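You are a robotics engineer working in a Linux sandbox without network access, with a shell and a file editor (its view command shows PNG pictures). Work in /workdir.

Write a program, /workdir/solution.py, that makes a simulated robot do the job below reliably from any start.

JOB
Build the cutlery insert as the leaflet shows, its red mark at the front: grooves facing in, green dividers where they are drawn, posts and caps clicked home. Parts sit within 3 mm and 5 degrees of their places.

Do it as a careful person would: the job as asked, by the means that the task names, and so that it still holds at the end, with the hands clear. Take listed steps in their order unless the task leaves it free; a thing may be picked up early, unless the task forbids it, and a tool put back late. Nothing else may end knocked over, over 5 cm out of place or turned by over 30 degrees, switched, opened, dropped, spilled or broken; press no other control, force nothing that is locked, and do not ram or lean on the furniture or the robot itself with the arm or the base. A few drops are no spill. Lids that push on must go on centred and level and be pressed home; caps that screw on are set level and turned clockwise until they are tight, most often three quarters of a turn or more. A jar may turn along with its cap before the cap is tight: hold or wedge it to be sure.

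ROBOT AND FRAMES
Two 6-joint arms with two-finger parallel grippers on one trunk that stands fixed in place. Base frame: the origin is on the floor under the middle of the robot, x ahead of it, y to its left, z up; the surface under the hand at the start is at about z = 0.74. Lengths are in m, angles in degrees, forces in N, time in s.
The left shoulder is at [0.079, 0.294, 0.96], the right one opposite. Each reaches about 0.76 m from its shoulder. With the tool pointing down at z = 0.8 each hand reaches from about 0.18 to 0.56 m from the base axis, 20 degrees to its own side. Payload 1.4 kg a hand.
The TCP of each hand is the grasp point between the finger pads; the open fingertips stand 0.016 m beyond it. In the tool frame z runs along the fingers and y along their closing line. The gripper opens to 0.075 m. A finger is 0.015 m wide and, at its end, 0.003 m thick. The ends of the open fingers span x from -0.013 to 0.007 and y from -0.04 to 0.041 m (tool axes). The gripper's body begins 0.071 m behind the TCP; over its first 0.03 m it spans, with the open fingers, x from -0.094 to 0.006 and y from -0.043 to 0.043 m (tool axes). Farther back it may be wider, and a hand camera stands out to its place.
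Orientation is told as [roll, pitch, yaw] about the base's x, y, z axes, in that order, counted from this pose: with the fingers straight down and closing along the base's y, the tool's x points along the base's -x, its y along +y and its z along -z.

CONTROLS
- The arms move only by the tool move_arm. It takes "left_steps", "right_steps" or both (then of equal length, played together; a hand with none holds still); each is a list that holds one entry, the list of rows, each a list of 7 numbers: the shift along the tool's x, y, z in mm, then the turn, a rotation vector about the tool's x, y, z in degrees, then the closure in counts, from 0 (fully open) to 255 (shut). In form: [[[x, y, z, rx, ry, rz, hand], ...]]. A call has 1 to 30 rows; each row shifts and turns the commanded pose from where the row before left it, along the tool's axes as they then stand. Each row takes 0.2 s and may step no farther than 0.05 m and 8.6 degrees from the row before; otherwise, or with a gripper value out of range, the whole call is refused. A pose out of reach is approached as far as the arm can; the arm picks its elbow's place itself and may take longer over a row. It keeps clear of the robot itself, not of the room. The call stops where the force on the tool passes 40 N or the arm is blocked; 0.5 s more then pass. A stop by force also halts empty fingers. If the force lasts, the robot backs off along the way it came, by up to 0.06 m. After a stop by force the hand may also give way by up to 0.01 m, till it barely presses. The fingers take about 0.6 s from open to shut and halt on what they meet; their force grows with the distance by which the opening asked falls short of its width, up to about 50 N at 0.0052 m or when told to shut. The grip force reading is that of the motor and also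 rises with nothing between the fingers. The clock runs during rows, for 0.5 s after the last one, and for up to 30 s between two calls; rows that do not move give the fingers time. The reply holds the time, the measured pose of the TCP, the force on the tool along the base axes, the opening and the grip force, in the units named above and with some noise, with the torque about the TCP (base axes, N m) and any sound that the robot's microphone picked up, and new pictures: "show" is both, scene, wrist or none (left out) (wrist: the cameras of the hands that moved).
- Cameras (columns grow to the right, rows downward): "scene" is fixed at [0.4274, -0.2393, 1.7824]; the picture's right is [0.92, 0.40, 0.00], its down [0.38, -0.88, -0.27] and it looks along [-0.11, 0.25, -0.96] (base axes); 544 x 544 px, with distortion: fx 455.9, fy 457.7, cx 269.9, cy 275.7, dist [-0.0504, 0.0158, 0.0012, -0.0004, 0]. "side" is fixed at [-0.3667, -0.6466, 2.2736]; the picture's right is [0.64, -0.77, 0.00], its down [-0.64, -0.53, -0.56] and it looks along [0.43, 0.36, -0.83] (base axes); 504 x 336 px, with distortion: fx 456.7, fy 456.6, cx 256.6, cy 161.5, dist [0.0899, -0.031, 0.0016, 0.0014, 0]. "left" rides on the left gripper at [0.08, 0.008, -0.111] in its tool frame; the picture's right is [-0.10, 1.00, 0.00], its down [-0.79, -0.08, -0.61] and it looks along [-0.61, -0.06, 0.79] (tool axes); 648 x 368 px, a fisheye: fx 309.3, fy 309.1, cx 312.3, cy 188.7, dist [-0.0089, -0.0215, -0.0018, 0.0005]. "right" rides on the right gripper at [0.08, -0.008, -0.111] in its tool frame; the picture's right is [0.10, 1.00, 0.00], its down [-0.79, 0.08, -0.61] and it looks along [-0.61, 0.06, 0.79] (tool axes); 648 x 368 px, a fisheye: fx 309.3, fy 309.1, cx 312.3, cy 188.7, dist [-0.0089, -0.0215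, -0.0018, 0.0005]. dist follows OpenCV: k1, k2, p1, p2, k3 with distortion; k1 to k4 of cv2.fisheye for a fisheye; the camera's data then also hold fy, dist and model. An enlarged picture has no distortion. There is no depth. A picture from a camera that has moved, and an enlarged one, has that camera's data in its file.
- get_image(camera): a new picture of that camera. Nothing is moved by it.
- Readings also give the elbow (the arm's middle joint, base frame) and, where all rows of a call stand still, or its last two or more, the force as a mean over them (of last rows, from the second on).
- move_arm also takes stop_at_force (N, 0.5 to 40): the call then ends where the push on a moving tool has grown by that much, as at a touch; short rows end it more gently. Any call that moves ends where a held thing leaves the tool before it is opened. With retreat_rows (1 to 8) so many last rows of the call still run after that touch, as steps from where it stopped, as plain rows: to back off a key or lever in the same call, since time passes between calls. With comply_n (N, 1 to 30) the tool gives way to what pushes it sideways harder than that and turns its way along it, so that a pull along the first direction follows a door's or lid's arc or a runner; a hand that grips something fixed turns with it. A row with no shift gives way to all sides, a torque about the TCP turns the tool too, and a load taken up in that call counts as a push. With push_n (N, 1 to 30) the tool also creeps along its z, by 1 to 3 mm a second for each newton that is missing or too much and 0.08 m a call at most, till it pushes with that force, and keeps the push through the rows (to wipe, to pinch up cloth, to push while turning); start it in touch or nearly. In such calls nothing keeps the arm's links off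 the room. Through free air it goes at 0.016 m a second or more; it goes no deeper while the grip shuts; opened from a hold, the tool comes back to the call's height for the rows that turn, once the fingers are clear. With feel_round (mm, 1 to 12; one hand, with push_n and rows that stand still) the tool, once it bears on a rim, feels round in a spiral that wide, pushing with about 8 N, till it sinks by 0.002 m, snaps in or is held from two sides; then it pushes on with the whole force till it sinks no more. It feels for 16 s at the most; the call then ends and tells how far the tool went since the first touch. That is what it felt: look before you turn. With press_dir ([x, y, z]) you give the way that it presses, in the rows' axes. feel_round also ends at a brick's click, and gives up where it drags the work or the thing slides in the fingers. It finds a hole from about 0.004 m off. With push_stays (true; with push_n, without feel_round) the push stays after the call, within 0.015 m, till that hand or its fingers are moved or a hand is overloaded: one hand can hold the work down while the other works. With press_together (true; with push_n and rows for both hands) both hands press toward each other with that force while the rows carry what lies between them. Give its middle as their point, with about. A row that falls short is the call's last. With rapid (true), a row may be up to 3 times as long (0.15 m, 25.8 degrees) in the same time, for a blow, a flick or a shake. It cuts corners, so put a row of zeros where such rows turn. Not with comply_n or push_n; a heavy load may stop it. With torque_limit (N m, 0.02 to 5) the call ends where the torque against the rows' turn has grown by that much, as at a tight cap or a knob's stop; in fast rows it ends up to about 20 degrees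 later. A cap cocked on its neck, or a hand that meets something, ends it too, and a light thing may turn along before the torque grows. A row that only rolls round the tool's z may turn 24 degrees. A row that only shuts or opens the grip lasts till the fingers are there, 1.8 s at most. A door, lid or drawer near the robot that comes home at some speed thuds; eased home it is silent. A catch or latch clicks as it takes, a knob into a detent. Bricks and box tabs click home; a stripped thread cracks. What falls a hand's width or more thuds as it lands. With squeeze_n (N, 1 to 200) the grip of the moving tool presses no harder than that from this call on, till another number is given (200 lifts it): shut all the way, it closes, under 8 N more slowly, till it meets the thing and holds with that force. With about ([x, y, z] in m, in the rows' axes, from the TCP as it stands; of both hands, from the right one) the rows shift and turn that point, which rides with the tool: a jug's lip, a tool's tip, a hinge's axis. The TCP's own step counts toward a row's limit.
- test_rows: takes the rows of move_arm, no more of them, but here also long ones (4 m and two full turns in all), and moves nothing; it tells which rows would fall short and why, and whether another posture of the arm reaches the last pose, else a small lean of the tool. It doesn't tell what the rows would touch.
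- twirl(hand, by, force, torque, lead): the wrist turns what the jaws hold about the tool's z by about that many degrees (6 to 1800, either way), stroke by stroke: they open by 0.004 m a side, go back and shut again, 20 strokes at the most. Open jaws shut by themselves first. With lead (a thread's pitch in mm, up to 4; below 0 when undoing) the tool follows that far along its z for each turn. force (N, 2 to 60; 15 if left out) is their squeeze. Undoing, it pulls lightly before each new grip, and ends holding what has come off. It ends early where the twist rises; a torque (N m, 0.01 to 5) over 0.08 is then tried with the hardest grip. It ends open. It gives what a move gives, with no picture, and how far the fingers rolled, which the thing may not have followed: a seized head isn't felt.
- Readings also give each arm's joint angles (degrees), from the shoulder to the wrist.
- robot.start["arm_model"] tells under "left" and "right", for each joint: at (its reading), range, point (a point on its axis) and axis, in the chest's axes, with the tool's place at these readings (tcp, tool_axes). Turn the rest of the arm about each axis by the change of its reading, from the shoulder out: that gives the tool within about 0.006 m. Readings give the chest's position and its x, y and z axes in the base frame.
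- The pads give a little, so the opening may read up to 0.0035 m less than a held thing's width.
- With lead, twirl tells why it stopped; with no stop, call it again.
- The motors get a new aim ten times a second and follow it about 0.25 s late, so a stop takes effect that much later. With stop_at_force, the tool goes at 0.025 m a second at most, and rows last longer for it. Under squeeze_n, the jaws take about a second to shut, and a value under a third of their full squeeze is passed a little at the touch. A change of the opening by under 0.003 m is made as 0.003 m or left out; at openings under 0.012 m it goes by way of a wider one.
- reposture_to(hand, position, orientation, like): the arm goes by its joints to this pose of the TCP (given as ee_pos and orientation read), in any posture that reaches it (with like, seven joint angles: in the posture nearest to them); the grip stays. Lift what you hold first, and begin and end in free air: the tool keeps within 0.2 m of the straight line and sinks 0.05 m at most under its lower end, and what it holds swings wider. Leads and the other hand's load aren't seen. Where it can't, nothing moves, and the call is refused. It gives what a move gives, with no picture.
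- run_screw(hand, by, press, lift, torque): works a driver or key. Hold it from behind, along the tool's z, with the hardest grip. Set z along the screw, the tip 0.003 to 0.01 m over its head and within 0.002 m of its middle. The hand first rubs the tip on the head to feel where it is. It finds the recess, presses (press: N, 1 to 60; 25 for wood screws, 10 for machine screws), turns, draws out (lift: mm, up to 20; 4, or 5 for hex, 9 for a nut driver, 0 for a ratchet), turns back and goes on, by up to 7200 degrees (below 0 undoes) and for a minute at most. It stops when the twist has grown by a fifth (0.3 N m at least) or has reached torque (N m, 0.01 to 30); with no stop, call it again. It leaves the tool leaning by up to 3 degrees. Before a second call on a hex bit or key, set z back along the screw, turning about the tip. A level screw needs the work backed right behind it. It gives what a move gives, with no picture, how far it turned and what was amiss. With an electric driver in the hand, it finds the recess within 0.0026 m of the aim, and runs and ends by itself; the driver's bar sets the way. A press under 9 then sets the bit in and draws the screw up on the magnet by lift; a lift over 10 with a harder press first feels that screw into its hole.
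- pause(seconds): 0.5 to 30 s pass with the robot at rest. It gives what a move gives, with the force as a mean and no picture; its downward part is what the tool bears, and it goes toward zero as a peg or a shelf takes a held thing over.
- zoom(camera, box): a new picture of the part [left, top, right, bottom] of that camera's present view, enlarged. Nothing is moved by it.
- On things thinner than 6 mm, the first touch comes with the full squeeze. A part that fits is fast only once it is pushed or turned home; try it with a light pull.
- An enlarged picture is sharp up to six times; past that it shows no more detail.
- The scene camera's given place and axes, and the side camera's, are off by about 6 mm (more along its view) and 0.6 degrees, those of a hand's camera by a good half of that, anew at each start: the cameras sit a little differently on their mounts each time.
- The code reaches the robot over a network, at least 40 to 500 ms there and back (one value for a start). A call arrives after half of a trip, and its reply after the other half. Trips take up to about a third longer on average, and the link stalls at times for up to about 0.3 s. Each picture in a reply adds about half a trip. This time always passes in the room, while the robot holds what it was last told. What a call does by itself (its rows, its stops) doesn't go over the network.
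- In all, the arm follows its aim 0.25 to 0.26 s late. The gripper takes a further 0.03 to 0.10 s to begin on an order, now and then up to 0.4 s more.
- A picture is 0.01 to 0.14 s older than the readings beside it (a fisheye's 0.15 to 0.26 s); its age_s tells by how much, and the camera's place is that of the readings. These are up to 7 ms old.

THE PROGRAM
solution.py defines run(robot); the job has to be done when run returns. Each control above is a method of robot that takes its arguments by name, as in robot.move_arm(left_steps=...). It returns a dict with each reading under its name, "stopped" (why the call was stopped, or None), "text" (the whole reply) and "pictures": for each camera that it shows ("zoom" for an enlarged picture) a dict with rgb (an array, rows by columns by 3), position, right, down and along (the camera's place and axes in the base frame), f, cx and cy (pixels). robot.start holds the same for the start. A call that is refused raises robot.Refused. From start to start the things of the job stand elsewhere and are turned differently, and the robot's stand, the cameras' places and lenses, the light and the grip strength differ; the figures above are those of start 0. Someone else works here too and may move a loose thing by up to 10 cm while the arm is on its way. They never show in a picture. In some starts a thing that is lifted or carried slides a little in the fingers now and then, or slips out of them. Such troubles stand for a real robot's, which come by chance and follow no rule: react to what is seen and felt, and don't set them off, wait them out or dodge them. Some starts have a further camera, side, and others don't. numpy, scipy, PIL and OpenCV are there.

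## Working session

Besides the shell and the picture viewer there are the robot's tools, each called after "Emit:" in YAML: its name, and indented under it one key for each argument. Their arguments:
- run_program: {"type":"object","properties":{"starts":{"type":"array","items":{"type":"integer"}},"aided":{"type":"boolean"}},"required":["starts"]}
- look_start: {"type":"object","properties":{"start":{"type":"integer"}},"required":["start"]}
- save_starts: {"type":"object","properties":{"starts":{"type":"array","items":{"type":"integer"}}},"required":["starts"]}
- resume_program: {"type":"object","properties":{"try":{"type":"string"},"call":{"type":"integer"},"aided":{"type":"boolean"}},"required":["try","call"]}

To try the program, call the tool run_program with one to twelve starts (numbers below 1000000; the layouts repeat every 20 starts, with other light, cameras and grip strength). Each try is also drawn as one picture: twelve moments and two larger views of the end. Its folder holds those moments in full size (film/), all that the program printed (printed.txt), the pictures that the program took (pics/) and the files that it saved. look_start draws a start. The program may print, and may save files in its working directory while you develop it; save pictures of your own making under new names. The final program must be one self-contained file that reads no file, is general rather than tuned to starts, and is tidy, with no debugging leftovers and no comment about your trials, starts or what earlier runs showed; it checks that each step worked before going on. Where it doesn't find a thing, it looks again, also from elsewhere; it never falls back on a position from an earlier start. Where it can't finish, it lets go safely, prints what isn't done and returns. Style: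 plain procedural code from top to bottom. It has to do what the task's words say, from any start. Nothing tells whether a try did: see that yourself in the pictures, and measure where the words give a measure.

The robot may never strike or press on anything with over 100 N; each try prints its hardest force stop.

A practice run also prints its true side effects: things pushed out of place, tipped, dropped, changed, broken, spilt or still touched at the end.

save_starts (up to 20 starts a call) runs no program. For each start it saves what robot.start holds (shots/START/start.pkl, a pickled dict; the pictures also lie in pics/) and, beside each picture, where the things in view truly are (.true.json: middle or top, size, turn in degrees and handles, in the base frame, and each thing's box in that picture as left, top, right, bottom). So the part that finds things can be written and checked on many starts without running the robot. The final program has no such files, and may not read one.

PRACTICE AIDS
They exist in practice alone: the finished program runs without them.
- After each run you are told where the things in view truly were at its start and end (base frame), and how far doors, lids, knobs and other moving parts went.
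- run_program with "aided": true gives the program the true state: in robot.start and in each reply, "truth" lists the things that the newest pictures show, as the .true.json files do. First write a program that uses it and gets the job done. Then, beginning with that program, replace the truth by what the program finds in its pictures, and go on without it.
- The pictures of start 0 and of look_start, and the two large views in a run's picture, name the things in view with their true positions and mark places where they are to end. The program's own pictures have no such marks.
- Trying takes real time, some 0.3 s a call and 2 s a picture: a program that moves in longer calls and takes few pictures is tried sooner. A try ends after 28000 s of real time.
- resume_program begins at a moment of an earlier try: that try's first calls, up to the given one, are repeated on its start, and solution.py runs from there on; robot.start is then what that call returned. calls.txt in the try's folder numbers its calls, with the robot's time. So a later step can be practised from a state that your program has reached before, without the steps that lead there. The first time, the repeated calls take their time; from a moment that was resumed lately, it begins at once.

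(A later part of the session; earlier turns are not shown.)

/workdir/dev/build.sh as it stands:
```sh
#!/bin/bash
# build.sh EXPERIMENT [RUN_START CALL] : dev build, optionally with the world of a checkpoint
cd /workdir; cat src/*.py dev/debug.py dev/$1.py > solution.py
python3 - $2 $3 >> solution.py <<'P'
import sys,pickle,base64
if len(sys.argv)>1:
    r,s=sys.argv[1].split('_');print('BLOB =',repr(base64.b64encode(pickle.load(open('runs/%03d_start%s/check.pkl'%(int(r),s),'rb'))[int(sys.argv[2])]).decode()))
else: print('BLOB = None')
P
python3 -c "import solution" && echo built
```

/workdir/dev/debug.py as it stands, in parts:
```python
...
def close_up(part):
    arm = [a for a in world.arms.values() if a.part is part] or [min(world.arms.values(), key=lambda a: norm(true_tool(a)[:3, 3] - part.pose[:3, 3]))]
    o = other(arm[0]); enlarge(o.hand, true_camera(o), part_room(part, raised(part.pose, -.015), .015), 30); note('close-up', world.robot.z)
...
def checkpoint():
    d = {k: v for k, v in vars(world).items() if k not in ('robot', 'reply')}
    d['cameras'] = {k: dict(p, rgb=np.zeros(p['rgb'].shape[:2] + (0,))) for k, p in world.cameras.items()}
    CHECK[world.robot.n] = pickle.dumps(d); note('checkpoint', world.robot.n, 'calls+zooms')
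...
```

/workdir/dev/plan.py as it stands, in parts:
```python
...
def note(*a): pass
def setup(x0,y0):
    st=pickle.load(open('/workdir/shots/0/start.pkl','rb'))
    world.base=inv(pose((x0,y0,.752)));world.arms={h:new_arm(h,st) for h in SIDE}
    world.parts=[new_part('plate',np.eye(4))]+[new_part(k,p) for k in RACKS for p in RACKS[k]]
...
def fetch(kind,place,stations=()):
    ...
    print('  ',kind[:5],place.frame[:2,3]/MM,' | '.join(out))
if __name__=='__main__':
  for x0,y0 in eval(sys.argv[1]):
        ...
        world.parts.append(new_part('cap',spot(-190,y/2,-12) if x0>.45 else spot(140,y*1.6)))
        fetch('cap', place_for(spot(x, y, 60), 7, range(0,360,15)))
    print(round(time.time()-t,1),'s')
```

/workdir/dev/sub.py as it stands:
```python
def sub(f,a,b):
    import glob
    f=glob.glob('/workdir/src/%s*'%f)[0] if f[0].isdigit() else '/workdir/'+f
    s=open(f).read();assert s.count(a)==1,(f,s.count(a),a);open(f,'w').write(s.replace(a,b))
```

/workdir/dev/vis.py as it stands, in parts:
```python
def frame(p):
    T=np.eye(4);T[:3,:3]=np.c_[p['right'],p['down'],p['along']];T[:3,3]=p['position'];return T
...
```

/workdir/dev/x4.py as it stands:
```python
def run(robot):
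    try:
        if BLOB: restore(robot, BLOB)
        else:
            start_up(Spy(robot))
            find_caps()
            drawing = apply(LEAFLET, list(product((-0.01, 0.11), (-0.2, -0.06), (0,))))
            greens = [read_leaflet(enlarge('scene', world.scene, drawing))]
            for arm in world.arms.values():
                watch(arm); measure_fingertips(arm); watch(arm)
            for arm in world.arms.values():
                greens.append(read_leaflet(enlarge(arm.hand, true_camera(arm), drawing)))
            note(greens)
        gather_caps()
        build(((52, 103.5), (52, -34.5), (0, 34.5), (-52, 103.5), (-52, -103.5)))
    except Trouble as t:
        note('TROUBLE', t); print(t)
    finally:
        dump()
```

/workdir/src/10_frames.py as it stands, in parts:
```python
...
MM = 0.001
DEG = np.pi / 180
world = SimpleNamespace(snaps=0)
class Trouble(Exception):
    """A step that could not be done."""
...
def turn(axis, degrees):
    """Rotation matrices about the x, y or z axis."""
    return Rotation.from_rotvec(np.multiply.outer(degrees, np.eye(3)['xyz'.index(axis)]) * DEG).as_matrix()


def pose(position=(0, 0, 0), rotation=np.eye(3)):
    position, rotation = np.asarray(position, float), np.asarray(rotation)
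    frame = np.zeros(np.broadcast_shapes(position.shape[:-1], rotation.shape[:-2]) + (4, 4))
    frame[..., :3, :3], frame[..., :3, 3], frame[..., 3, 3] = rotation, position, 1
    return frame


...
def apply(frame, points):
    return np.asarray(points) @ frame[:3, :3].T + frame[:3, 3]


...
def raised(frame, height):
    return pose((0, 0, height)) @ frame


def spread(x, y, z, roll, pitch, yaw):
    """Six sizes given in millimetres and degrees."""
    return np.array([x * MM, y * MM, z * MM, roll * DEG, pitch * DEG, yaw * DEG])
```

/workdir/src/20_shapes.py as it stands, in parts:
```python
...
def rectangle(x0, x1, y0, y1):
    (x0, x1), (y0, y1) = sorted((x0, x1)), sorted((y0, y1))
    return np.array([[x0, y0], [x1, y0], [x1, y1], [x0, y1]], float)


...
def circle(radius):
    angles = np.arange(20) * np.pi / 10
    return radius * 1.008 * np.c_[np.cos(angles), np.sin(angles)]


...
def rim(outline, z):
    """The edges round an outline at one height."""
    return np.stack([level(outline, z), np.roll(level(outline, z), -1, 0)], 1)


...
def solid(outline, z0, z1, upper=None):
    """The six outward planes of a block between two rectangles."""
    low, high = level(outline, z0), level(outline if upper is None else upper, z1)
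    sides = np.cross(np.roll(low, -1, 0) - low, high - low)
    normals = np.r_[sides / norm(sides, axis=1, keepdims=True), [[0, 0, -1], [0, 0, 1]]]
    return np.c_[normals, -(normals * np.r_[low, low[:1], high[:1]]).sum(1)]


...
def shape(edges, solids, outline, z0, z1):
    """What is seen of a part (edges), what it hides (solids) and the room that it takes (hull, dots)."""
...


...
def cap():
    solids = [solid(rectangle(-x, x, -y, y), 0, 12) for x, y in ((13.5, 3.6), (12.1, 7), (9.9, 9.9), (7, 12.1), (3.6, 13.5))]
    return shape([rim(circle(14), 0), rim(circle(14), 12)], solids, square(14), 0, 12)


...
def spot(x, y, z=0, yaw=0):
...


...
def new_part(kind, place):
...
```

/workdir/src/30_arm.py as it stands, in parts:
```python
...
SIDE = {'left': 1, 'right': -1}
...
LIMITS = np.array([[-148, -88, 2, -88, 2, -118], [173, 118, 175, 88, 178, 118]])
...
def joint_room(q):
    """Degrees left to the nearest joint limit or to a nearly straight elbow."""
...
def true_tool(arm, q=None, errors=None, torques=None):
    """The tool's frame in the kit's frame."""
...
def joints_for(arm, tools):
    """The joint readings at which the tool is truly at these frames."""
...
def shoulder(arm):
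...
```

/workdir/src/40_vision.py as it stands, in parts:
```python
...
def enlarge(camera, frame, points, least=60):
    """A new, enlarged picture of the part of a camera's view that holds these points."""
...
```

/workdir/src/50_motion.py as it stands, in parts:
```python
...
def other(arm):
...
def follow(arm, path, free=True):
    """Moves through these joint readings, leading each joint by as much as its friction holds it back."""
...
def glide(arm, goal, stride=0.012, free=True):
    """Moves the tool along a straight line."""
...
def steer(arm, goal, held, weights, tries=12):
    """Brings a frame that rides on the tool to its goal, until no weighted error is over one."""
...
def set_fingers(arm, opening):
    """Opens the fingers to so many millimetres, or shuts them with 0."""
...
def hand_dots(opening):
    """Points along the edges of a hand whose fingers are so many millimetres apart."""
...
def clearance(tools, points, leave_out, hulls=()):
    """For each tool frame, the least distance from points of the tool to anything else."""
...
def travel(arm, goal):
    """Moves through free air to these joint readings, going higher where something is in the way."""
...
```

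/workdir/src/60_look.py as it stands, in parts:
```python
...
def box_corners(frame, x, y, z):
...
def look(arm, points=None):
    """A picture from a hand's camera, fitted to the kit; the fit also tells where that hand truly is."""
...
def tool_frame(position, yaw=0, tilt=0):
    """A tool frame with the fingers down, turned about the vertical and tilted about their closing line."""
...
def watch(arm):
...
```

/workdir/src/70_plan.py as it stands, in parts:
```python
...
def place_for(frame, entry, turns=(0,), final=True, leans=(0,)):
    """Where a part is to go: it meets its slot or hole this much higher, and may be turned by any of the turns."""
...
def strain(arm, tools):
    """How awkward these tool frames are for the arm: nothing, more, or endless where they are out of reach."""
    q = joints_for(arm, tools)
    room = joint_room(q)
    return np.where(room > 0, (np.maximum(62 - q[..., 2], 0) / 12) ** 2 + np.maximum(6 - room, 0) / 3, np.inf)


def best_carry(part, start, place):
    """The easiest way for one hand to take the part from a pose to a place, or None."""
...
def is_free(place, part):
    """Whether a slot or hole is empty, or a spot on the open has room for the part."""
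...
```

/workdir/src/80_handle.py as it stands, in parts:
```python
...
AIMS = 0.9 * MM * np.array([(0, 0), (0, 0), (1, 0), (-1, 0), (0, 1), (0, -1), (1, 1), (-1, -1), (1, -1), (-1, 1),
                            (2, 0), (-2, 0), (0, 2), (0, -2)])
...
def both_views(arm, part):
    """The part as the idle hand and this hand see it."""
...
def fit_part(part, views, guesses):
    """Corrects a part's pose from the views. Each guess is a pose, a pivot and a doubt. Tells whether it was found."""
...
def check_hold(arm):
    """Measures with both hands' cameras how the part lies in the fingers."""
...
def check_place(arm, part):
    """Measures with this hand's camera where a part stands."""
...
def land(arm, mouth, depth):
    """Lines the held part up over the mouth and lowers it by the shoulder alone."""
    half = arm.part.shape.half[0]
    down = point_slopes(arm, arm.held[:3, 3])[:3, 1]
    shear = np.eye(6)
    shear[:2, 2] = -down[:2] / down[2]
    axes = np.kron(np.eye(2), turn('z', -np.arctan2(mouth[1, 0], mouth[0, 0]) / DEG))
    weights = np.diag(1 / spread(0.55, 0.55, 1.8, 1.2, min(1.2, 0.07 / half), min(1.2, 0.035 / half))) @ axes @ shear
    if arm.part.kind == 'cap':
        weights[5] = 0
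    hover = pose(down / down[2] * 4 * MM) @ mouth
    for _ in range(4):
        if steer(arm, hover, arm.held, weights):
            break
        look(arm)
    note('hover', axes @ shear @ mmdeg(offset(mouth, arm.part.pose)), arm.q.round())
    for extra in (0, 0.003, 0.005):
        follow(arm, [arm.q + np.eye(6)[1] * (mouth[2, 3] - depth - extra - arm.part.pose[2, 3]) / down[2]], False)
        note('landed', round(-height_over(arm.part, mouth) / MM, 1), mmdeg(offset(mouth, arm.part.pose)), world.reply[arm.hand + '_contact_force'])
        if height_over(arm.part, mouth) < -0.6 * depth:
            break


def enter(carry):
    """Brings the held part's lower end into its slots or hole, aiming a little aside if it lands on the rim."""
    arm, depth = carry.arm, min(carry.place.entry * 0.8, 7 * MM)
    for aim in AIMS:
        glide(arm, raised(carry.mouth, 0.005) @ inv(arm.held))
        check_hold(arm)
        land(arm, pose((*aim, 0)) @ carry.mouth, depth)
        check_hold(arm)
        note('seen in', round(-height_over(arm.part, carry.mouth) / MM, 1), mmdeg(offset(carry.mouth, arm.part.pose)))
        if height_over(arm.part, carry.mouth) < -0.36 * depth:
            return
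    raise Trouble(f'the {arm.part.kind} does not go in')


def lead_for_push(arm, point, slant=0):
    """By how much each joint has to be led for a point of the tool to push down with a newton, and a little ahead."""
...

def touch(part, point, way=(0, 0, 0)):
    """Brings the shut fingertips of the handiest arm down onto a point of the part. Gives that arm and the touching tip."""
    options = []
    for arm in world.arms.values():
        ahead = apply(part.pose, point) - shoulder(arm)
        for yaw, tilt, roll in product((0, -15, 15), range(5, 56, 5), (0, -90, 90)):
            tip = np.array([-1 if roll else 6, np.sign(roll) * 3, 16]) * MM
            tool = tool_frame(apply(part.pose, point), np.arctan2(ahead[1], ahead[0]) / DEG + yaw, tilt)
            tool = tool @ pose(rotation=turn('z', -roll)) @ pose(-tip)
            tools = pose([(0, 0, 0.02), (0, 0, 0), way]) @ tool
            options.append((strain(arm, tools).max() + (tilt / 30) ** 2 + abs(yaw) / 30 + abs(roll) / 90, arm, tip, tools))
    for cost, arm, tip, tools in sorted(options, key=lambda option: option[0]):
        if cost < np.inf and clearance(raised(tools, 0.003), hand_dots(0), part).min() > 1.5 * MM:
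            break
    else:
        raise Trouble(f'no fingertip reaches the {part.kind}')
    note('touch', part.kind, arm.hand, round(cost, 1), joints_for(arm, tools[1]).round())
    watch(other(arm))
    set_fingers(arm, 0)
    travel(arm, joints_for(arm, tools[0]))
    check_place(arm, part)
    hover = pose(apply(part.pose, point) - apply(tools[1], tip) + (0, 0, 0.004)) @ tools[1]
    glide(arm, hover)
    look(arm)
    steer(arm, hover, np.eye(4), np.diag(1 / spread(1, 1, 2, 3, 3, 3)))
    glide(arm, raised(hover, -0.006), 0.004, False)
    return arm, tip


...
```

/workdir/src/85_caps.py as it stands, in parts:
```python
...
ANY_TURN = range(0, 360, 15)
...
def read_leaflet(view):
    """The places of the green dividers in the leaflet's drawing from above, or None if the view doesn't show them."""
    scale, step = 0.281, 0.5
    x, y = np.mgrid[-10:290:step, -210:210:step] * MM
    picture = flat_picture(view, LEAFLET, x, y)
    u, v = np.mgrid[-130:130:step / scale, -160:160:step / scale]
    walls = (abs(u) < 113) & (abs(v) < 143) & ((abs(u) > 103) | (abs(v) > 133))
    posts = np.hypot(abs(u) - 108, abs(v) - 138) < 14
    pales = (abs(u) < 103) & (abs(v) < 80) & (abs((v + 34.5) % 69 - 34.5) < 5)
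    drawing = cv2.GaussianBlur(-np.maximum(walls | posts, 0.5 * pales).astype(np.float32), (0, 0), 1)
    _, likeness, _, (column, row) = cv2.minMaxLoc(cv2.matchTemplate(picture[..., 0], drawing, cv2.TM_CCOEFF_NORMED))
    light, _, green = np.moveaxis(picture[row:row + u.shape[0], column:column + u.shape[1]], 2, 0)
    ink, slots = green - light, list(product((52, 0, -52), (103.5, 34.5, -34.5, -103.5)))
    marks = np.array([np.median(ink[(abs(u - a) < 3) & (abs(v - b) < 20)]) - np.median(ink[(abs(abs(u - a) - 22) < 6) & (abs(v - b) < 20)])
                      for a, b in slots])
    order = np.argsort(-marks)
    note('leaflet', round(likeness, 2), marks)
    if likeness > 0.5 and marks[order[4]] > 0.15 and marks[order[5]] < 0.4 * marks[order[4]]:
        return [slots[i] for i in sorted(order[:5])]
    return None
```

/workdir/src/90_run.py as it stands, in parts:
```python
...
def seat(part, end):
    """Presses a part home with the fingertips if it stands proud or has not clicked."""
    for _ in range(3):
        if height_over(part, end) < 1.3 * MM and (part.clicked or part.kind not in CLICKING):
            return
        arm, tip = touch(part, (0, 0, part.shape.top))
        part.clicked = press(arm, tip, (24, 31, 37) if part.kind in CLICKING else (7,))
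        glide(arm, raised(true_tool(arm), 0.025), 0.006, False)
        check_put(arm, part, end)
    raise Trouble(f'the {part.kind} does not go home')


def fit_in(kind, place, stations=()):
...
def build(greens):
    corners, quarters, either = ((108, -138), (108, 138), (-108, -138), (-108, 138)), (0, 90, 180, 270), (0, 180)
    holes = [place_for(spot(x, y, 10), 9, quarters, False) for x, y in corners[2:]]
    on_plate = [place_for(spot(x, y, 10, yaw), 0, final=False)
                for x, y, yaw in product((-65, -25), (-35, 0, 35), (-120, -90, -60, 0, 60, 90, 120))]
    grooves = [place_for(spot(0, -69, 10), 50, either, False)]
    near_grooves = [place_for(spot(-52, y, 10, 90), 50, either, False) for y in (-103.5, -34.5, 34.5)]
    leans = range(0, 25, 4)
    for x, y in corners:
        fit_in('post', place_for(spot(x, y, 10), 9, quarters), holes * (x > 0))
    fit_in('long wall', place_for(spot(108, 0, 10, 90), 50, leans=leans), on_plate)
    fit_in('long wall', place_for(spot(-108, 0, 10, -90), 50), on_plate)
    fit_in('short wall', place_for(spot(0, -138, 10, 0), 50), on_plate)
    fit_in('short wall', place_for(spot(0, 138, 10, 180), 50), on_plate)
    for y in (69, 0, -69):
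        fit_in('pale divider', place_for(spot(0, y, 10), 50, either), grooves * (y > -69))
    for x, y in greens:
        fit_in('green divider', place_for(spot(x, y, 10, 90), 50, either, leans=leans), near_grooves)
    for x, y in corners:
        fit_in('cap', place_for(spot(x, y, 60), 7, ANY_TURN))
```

```bash
cd /workdir; cat > /tmp/e.py <<'E'
import sys;sys.path.insert(0,'dev')
from sub import sub
sub('20',"""solid(rectangle(-x, x, -y, y), 0, 12) for""","""solid(rectangle(-x, x, -y, y), 0, 10.4) for""")
sub('20',"rim(circle(14), 12)]","rim(circle(14), 10.4)]")
sub('90',"place_for(spot(x, y, 60), 7, ANY_TURN)","place_for(spot(x, y, 60.7), 6.5, ANY_TURN)")
# leaflet
sub('85',"x, y = np.mgrid[-10:290:step, -210:210:step] * MM\n    picture","x, y = np.mgrid[-20:110:step, -210:-55:step] * MM\n    picture")
sub('dev/x4.py',"product((-0.01, 0.11), (-0.2, -0.06), (0,))","product((-0.02, 0.11), (-0.21, -0.055), (0,))")
# joint room, no crossing
sub('70',"""    q = joints_for(arm, tools)
    room = joint_room(q)
    return np.where(room > 0, (np.maximum(62 - q[..., 2], 0) / 12) ** 2 + np.maximum(6 - room, 0) / 3, np.inf)
""","""    q = joints_for(arm, tools)
    to_limit = np.minimum(q - LIMITS[0], LIMITS[1] - q).min(-1)
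    reached = (joint_room(q) > 0) & (to_limit > 3) & (SIDE[arm.hand] * tools[..., 1, 3] > -0.16)
    return np.where(reached, (np.maximum(62 - q[..., 2], 0) / 12) ** 2 + np.maximum(8 - to_limit, 0) / 2, np.inf)
""")
# entering
sub('80',"hover = pose(down / down[2] * 4 * MM) @ mouth","hover = pose(down / down[2] * (4 * MM + half / 100 + 5 * MM * norm(mouth[:2, 2]))) @ mouth")
sub('80',"""    for aim in AIMS:
        glide(arm, raised(carry.mouth, 0.005) @ inv(arm.held))
        check_hold(arm)
""","""    for aim in AIMS:
        glide(arm, raised(carry.mouth, 0.007) @ inv(arm.held))
        check_hold(arm)
""")
sub('80',"""            return
    raise Trouble(f'the {arm.part.kind} does not go in')""","""            return
        glide(arm, raised(true_tool(arm), 0.016), 0.006, False)
        check_hold(arm)
    raise Trouble(f'the {arm.part.kind} does not go in')""")
s=open('src/80_handle.py').read()
i=s.index('def touch(')
s=s[:i]+'''def touch(part, way=(0, 0, 0)):
    """Brings the shut fingertips of the handiest arm down on the part's top, or behind its far rim to draw it some way.

    Gives that arm and the point of its tool that touches.
    """
    options, top = [], apply(part.pose, (0, 0, part.shape.top))
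    for arm, yaw, tilt, roll, beyond in product(world.arms.values(), (0, -15, 15), range(2, 58, 5), (0, -90, 90),
                                                (22, 19, 17) if any(way) else (0,)):
        ahead = top - shoulder(arm)
        heading = np.arctan2(ahead[1], ahead[0]) / DEG + yaw
        tip = np.array([-1 if roll else 6, np.sign(roll) * 3, 16]) * MM
        tool = tool_frame(top + turn('z', heading)[:, 0] * beyond * MM, heading, tilt)
        tool = tool @ pose(rotation=turn('z', -roll)) @ pose(-tip)
        tools = pose([(0, 0, 0.02), (0, 0, -beyond * MM / 6), np.add(way, (0, 0, -beyond * MM / 6))]) @ tool
        cost = strain(arm, tools).max() + (tilt / 30) ** 2 + abs(yaw) / 30 + abs(roll) / 90 - beyond / 2
        if turn('z', heading)[:, 0] @ way <= -0.5 * norm(way):
            options.append((cost, arm, tip, tools))
    for cost, arm, tip, tools in sorted(options, key=lambda option: option[0]):
        if cost < np.inf and clearance(raised(tools, 0.003), hand_dots(0), part).min() > 1.5 * MM:
            break
    else:
        raise Trouble(f'no fingertip reaches the {part.kind}')
    note('touch', part.kind, arm.hand, round(cost, 1), joints_for(arm, tools[1]).round(), (apply(tools[1], tip) - top) / MM)
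    watch(other(arm))
    set_fingers(arm, 0)
    travel(arm, joints_for(arm, tools[0]))
    check_place(arm, part)
    shift = pose(apply(part.pose, (0, 0, part.shape.top)) - top)
    hover = raised(shift @ tools[0], -0.016)
    glide(arm, hover)
    look(arm)
    steer(arm, hover, np.eye(4), np.diag(1 / spread(1, 1, 2, 3, 3, 3)))
    glide(arm, raised(shift @ tools[1], -0.002), 0.004, False)
    return arm, tip


def drag(cap, goal):
    """Draws a cap over the board with the fingertips on its far rim."""
    checkpoint()
    way = (goal[:3, 3] - cap.pose[:3, 3]) * (1, 1, 0)
    arm, tip = touch(cap, way)
    start = true_tool(arm)
    close_up(cap)
    push = 1.5 * lead_for_push(arm, tip)
    shares = np.linspace(0, 1, int(norm(way) / 0.005) + 2)
    follow(arm, [joints_for(arm, pose(way * share) @ start) + push for share in shares], False)
    moved = apply(true_tool(arm), tip) - apply(start, tip)
    note('dragged', way / MM, moved / MM, world.reply[arm.hand + '_contact_force'])
    close_up(cap)
    glide(arm, raised(true_tool(arm), 0.025), 0.006, False)
    guesses = [pose(moved * (share, share, 0)) @ cap.pose for share in (1, 0.7, 0.4, 0)]
    if not fit_part(cap, both_views(arm, cap), [(guess, guess, spread(5, 5, 0.1, 0.1, 0.1, 0.1)) for guess in guesses]):
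        raise Trouble('the cap is not where it was drawn')
    note('cap at', cap.pose[:3, 3] / MM)


'''
open('src/80_handle.py','w').write(s)
sub('90',"touch(part, (0, 0, part.shape.top))","touch(part)")
E
python3 /tmp/e.py; dev/build.sh x4; sed -i 's/place_for(spot(x, y, 60), 7/place_for(spot(x, y, 60.7), 6.5/; s/fetch(.green divider., place_for(spot(x, y, 10, 90), 50, (0, 180))/fetch("green divider", place_for(spot(x, y, 10, 90), 50, (0, 180), leans=range(0,25,4))/' dev/plan.py; python3 dev/plan.py "[(.39,0),(.44,0),(.44,.05),(.49,.05),(.54,0),(.54,.05)]" | grep -E "^0|LEAN|END|FAIL|st\[|c[3-9]\."
```

```text
built
0.39 0
   post [ 108. -138.] l c0.0 x0 t15 q140/68 ->st[-108. -138.]0 | r c0.0 x-3 t10 q132/70
   long  [108.   0.] l c4.0 x67 t-5 q58/63
   short [  0. 138.] l c0.0 x-3 t10 q117/84 ->st[-20.   0.]-120 | l c0.0 x3 t10 q84/101
0.44 0
   post [ 108. -138.] l c0.2 x0 t20 q130/65 ->st[-108. -138.]0 | r c0.2 x-4 t20 q131/68
   long  [108.   0.] l c0.0 x-3 t10 q93/90 ->st[-60.  35.]60 | r c5.5 x-75 t40 q133/51
   short [  0. 138.] l c0.0 x-3 t10 q103/69 ->st[-20.   0.]-120 | l c0.0 x3 t10 q69/86
   green [ 52. 104.] r c4.0 x0 t45 END q155/58
0.44 0.05
   long  [108.   0.] l c7.9 x32 t-0 LEAN8 q58/57
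   short [  0. 138.] l c0.0 x-3 t10 q103/82 ->st[-20.   0.]-120 | l c0.0 x3 t10 q82/92
   green [ 52. 104.] r c0.0 x-3 t10 q124/69 ->st[-52. -34.]90 | l c0.0 x3 t10 q84/69
0.49 0.05
   post [ 108. -138.] l c0.2 x-4 t20 q129/65 ->st[-108. -138.]0 | r c1.0 x-5 t35 q127/66
   long  [108.   0.] l c14.7 x9 t5 LEAN24 q54/64
   short [  0. 138.] l c0.0 x-3 t10 q86/71 ->st[-20.  35.]-120 | l c0.0 x3 t10 q71/74
   pale  [ 0. 69.] r c3.3 x-75 t40 q141/63
   green [ 52. 104.] r c0.0 x-3 t10 q112/71 ->st[ -52. -104.]90 | l c1.6 x6 t35 q80/58
   green [ 52. -34.] r c2.9 x0 t40 END q134/65
   green [ 0. 34.] r c3.5 x0 t45 END q129/66
   green [-52. 104.] r c3.3 x-7 t40 q79/52
   green [ -52. -104.] r c1.7 x0 t20 END q67/85
0.54 0
   post [ 108. -138.] l c1.4 x0 t40 q106/66 ->st[-108. -138.]0 | r c1.5 x-0 t40 q107/62
   long  [108.   0.] l c0.1 x-16 t15 q67/70 ->st[-60.  35.]0 | r c14.2 x-41 t40 LEAN24 q91/54
   short [   0. -138.] FAIL
   short [  0. 138.] FAIL
   green [ 52. 104.] r c14.1 x-19 t40 LEAN24 q106/52
   green [ 52. -34.] r c3.2 x0 t40 END q127/60
   green [ 0. 34.] r c3.3 x0 t40 END q115/60
   green [-52. 104.] r c3.8 x0 t45 END q108/59
   green [ -52. -104.] r c2.1 x0 t25 END q59/87
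0.54 0.05
   post [ 108. -138.] l c0.6 x-5 t30 q128/65 ->st[-108. -138.]0 | r c2.0 x-6 t45 q126/62
   long  [108.   0.] l c0.1 x-16 t15 q64/66 ->st[-60.  35.]-120 | l c13.0 x40 t35 LEAN24 q61/59
   short [   0. -138.] l c3.3 x-75 t40 q131/63
   short [  0. 138.] l c4.1 x9 t10 q58/69 ->st[-60.  35.]90 | l c0.1 x16 t15 q74/68
   pale  [ 0. 69.] r c7.0 x-75 t40 q129/47
   green [ 52. 104.] r c0.3 x-17 t20 q103/63 ->st[ -52. -104.]90 | l c8.2 x6 t35 LEAN12 q60/63
   green [ 52. -34.] r c4.7 x0 t45 END q128/54
   green [ 0. 34.] r c6.8 x0 t45 END q116/48
   green [-52. 104.] r c2.1 x0 t30 END q83/67 ->st[-52. -34.]90 | l c0.3 x17 t20 q61/77
   green [ -52. -104.] r c2.1 x0 t30 END q64/85
```

```bash
cd /workdir; python3 - <<'E'
import re
s=open('dev/plan.py').read()
i=s.index("if __name__")
s=s[:i]+'''def fit_in(kind,place,stations=()):
    if kind=='cap': world.parts.append(new_part('cap',spot(-190,place.frame[1,3]/2/MM,-12) if x0>.45 else spot(140,place.frame[1,3]/MM*1.6)))
    fetch(kind,place,stations)
if __name__=='__main__':
  for x0,y0 in eval(sys.argv[1]):
    setup(x0,y0);print(x0,y0);t=time.time()
    build(((52, 103.5), (52, -34.5), (0, 34.5), (-52, 103.5), (-52, -103.5)))
    print(round(time.time()-t,1),'s')
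'''
open('dev/plan.py','w').write(s)
E
python3 dev/plan.py "[(.54,0)]"
```

```text
0.54 0
   post [ 108. -138.] l c0.0 x-3 t10 q100/94 ->st[-108.  138.]0 | r c1.5 x-0 t40 q66/62
   post [108. 138.] l c1.5 x-5 t40 q81/62
   post [-108. -138.] l c1.4 x0 t40 q85/66
   post [-108.  138.] l c0.2 x-4 t20 q71/107
   long  [108.   0.] l c0.1 x-16 t15 q67/72 ->st[-65.  35.]0 | r c14.2 x-41 t40 LEAN24 q92/54
   long  [-108.    0.] l c0.1 x-16 t15 q65/69
   short [   0. -138.] FAIL
   short [  0. 138.] FAIL
   pale  [ 0. 69.] r c2.3 x-41 t40 q122/59
   pale  [0. 0.] r c1.1 x-18 t35 q110/67
   pale  [  0. -69.] r c0.4 x-17 t25 q95/67
   green [ 52. 104.] r c14.1 x-19 t40 LEAN24 q106/52
   green [ 52. -34.] r c3.2 x0 t40 END q127/60
   green [ 0. 34.] r c3.3 x0 t40 END q115/60
   green [-52. 104.] r c3.8 x0 t45 END q108/59
   green [ -52. -104.] r c2.1 x0 t25 END q59/87
   cap [ 108. -138.] r c1.5 x-6 t40 q106/63
   cap [108. 138.] l c1.5 x-6 t40 q143/63
   cap [-108. -138.] r c0.0 x-3 t10 q108/91
   cap [-108.  138.] l c0.0 x-3 t10 q108/91
4.2 s
```

```bash
cd /workdir/dev; cat > t3.py <<'E'
from plan import *
import plan
plan.x0=.54
setup(.54,0)
def fi(kind,place,stations=()):
    if kind=='short wall':
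        ps=[p for p in world.parts if p.kind==kind]
        for st in stations:
            if is_free(st,ps[0]):
                a=best_carry(ps[0],st.frame,place);b=[best_carry(p,p.pose,st) for p in ps]
                print(st.frame[:2,3]/MM,round(np.arctan2(st.frame[1,0],st.frame[0,0])/DEG),a and round(a.cost,1),[c and round(c.cost,1) for c in b])
        print([ (p.kind,p.pose[:3,3]/MM) for p in world.parts if 'wall' in p.kind]);sys.exit()
    fetch(kind,place,stations)
plan.fit_in=fi
build(())
E
python3 t3.py | tail -32
```

```text
   post [ 108. -138.] l c0.0 x-3 t10 q100/94 ->st[-108.  138.]0 | r c1.5 x-0 t40 q66/62
   post [108. 138.] l c1.5 x-5 t40 q81/62
   post [-108. -138.] l c1.4 x0 t40 q85/66
   post [-108.  138.] l c0.2 x-4 t20 q71/107
   long  [108.   0.] l c0.1 x-16 t15 q67/72 ->st[-65.  35.]0 | r c14.2 x-41 t40 LEAN24 q92/54
   long  [-108.    0.] l c0.1 x-16 t15 q65/69
[-65. -35.] -90 None [np.float64(0.6), np.float64(0.6)]
[-65. -35.] 90 0.2 [None, None]
[-65.   0.] -90 None [np.float64(0.2), np.float64(0.2)]
[-65.   0.] 90 0.2 [None, None]
[-65.  35.] -90 None [np.float64(0.1), np.float64(0.1)]
[-65.  35.] 90 0.6 [None, None]
[-25. -35.] -120 None [None, None]
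[-25. -35.] -90 None [np.float64(1.6), np.float64(1.6)]
[-25. -35.] -60 None [np.float64(0.7), np.float64(0.7)]
[-25. -35.] 60 0.2 [None, None]
[-25. -35.] 90 0.7 [None, None]
[-25. -35.] 120 None [None, None]
[-25.   0.] -120 None [None, None]
[-25.   0.] -90 None [np.float64(1.1), np.float64(1.1)]
[-25.   0.] -60 None [np.float64(0.4), np.float64(0.4)]
[-25.   0.] 60 0.4 [None, None]
[-25.   0.] 90 1.1 [None, None]
[-25.   0.] 120 None [None, None]
[-25.  35.] -120 None [None, None]
[-25.  35.] -90 None [np.float64(0.7), np.float64(0.7)]
[-25.  35.] -60 None [np.float64(0.2), np.float64(0.2)]
[-25.  35.] 60 0.7 [None, None]
[-25.  35.] 90 1.6 [None, None]
[-25.  35.] 120 None [None, None]
[('long wall', array([108.,   0.,  10.])), ('long wall', array([-108.,    0.,   10.])), ('short wall', array([  0., 239.,   0.])), ('short wall', array([  0., 280.,   0.]))]
```

```bash
cd /workdir; cat > /tmp/e.py <<'E'
import sys;sys.path.insert(0,'dev')
from sub import sub
sub('90',"""    on_plate = [place_for(spot(x, y, 10, yaw), 0, final=False)
                for x, y, yaw in product((-65, -25), (-35, 0, 35), (-120, -90, -60, 0, 60, 90, 120))]
""","""    on_plate = [place_for(spot(x, y, 10, yaw), 0, final=False)
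                for x, y, yaw in product((-65, -45, -25, 0), (-35, 0, 35), range(-135, 136, 15))]
""")
E
python3 /tmp/e.py; python3 dev/plan.py "[(.39,0),(.39,.05),(.44,0),(.44,.05),(.49,.05),(.54,0),(.54,.05)]" | grep -E "^0|long  \[108|short|FAIL| s$"
```

```text
0.39 0
   long  [108.   0.] l c4.0 x67 t-5 q58/63
   short [   0. -138.] l c1.5 x-19 t40 q152/64
   short [  0. 138.] l c0.0 x-3 t10 q117/86 ->st[-25.   0.]-120 | l c0.0 x3 t10 q85/101
3.8 s
0.39 0.05
   long  [108.   0.] l c0.8 x33 t-5 q73/66
   short [   0. -138.] l c0.4 x-5 t25 q135/64
   short [  0. 138.] l c0.0 x-3 t10 q117/97 ->st[-25.   0.]-120 | l c0.0 x3 t10 q97/107
3.5 s
0.44 0
   long  [108.   0.] l c0.0 x-3 t10 q93/74 ->st[-65. -35.]-45 | r c5.5 x-75 t40 q82/51
   short [   0. -138.] l c2.4 x-41 t40 q145/58
   short [  0. 138.] l c0.0 x-3 t10 q103/71 ->st[-25.   0.]-120 | l c0.0 x3 t10 q70/86
15.3 s
0.44 0.05
   long  [108.   0.] l c7.9 x32 t-0 LEAN8 q58/57
   short [   0. -138.] l c1.0 x-18 t30 q131/60
   short [  0. 138.] l c0.0 x-3 t10 q103/96 ->st[-45.  35.]-105 | l c0.0 x3 t10 q96/92
14.9 s
0.49 0.05
   long  [108.   0.] l c14.7 x9 t5 LEAN24 q54/64
   short [   0. -138.] l c1.7 x-19 t40 q129/61
   short [  0. 138.] l c0.0 x-3 t10 q86/73 ->st[-45.   0.]-105 | l c0.0 x3 t10 q73/74
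14.9 s
0.54 0
   long  [108.   0.] l c0.1 x-16 t15 q67/65 ->st[-65.   0.]-30 | r c14.2 x-41 t40 LEAN24 q72/54
   short [   0. -138.] l c4.1 x9 t10 q58/47 ->st[-45.  35.]75 | r c0.6 x-17 t25 q60/80
   short [  0. 138.] l c4.3 x-15 t5 q58/46 ->st[-45.  35.]75 | l c0.9 x17 t25 q57/80
18.8 s
0.54 0.05
   long  [108.   0.] l c0.1 x-16 t15 q64/65 ->st[-65.  35.]75 | l c12.9 x40 t35 LEAN24 q75/59
   short [   0. -138.] l c3.3 x-75 t40 q131/63
   short [  0. 138.] l c0.2 x-3 t10 q65/60 ->st[-45.  35.]75 | l c0.1 x16 t15 q63/68
19.1 s
```

```bash
cd /workdir; cat > /tmp/e.py <<'E'
import sys;sys.path.insert(0,'dev')
from sub import sub
sub('dev/x4.py',"note('TROUBLE', t); print(t)","note('TROUBLE', t); print(t)\n        enlarge('scene', world.scene, box_corners(np.eye(4), (-0.3, 0.24), (-0.42, 0.42), (0,)))\n        [world.robot.get_image(camera=c) for c in SIDE]")
E
python3 /tmp/e.py; dev/build.sh x4
```

```text
built
```

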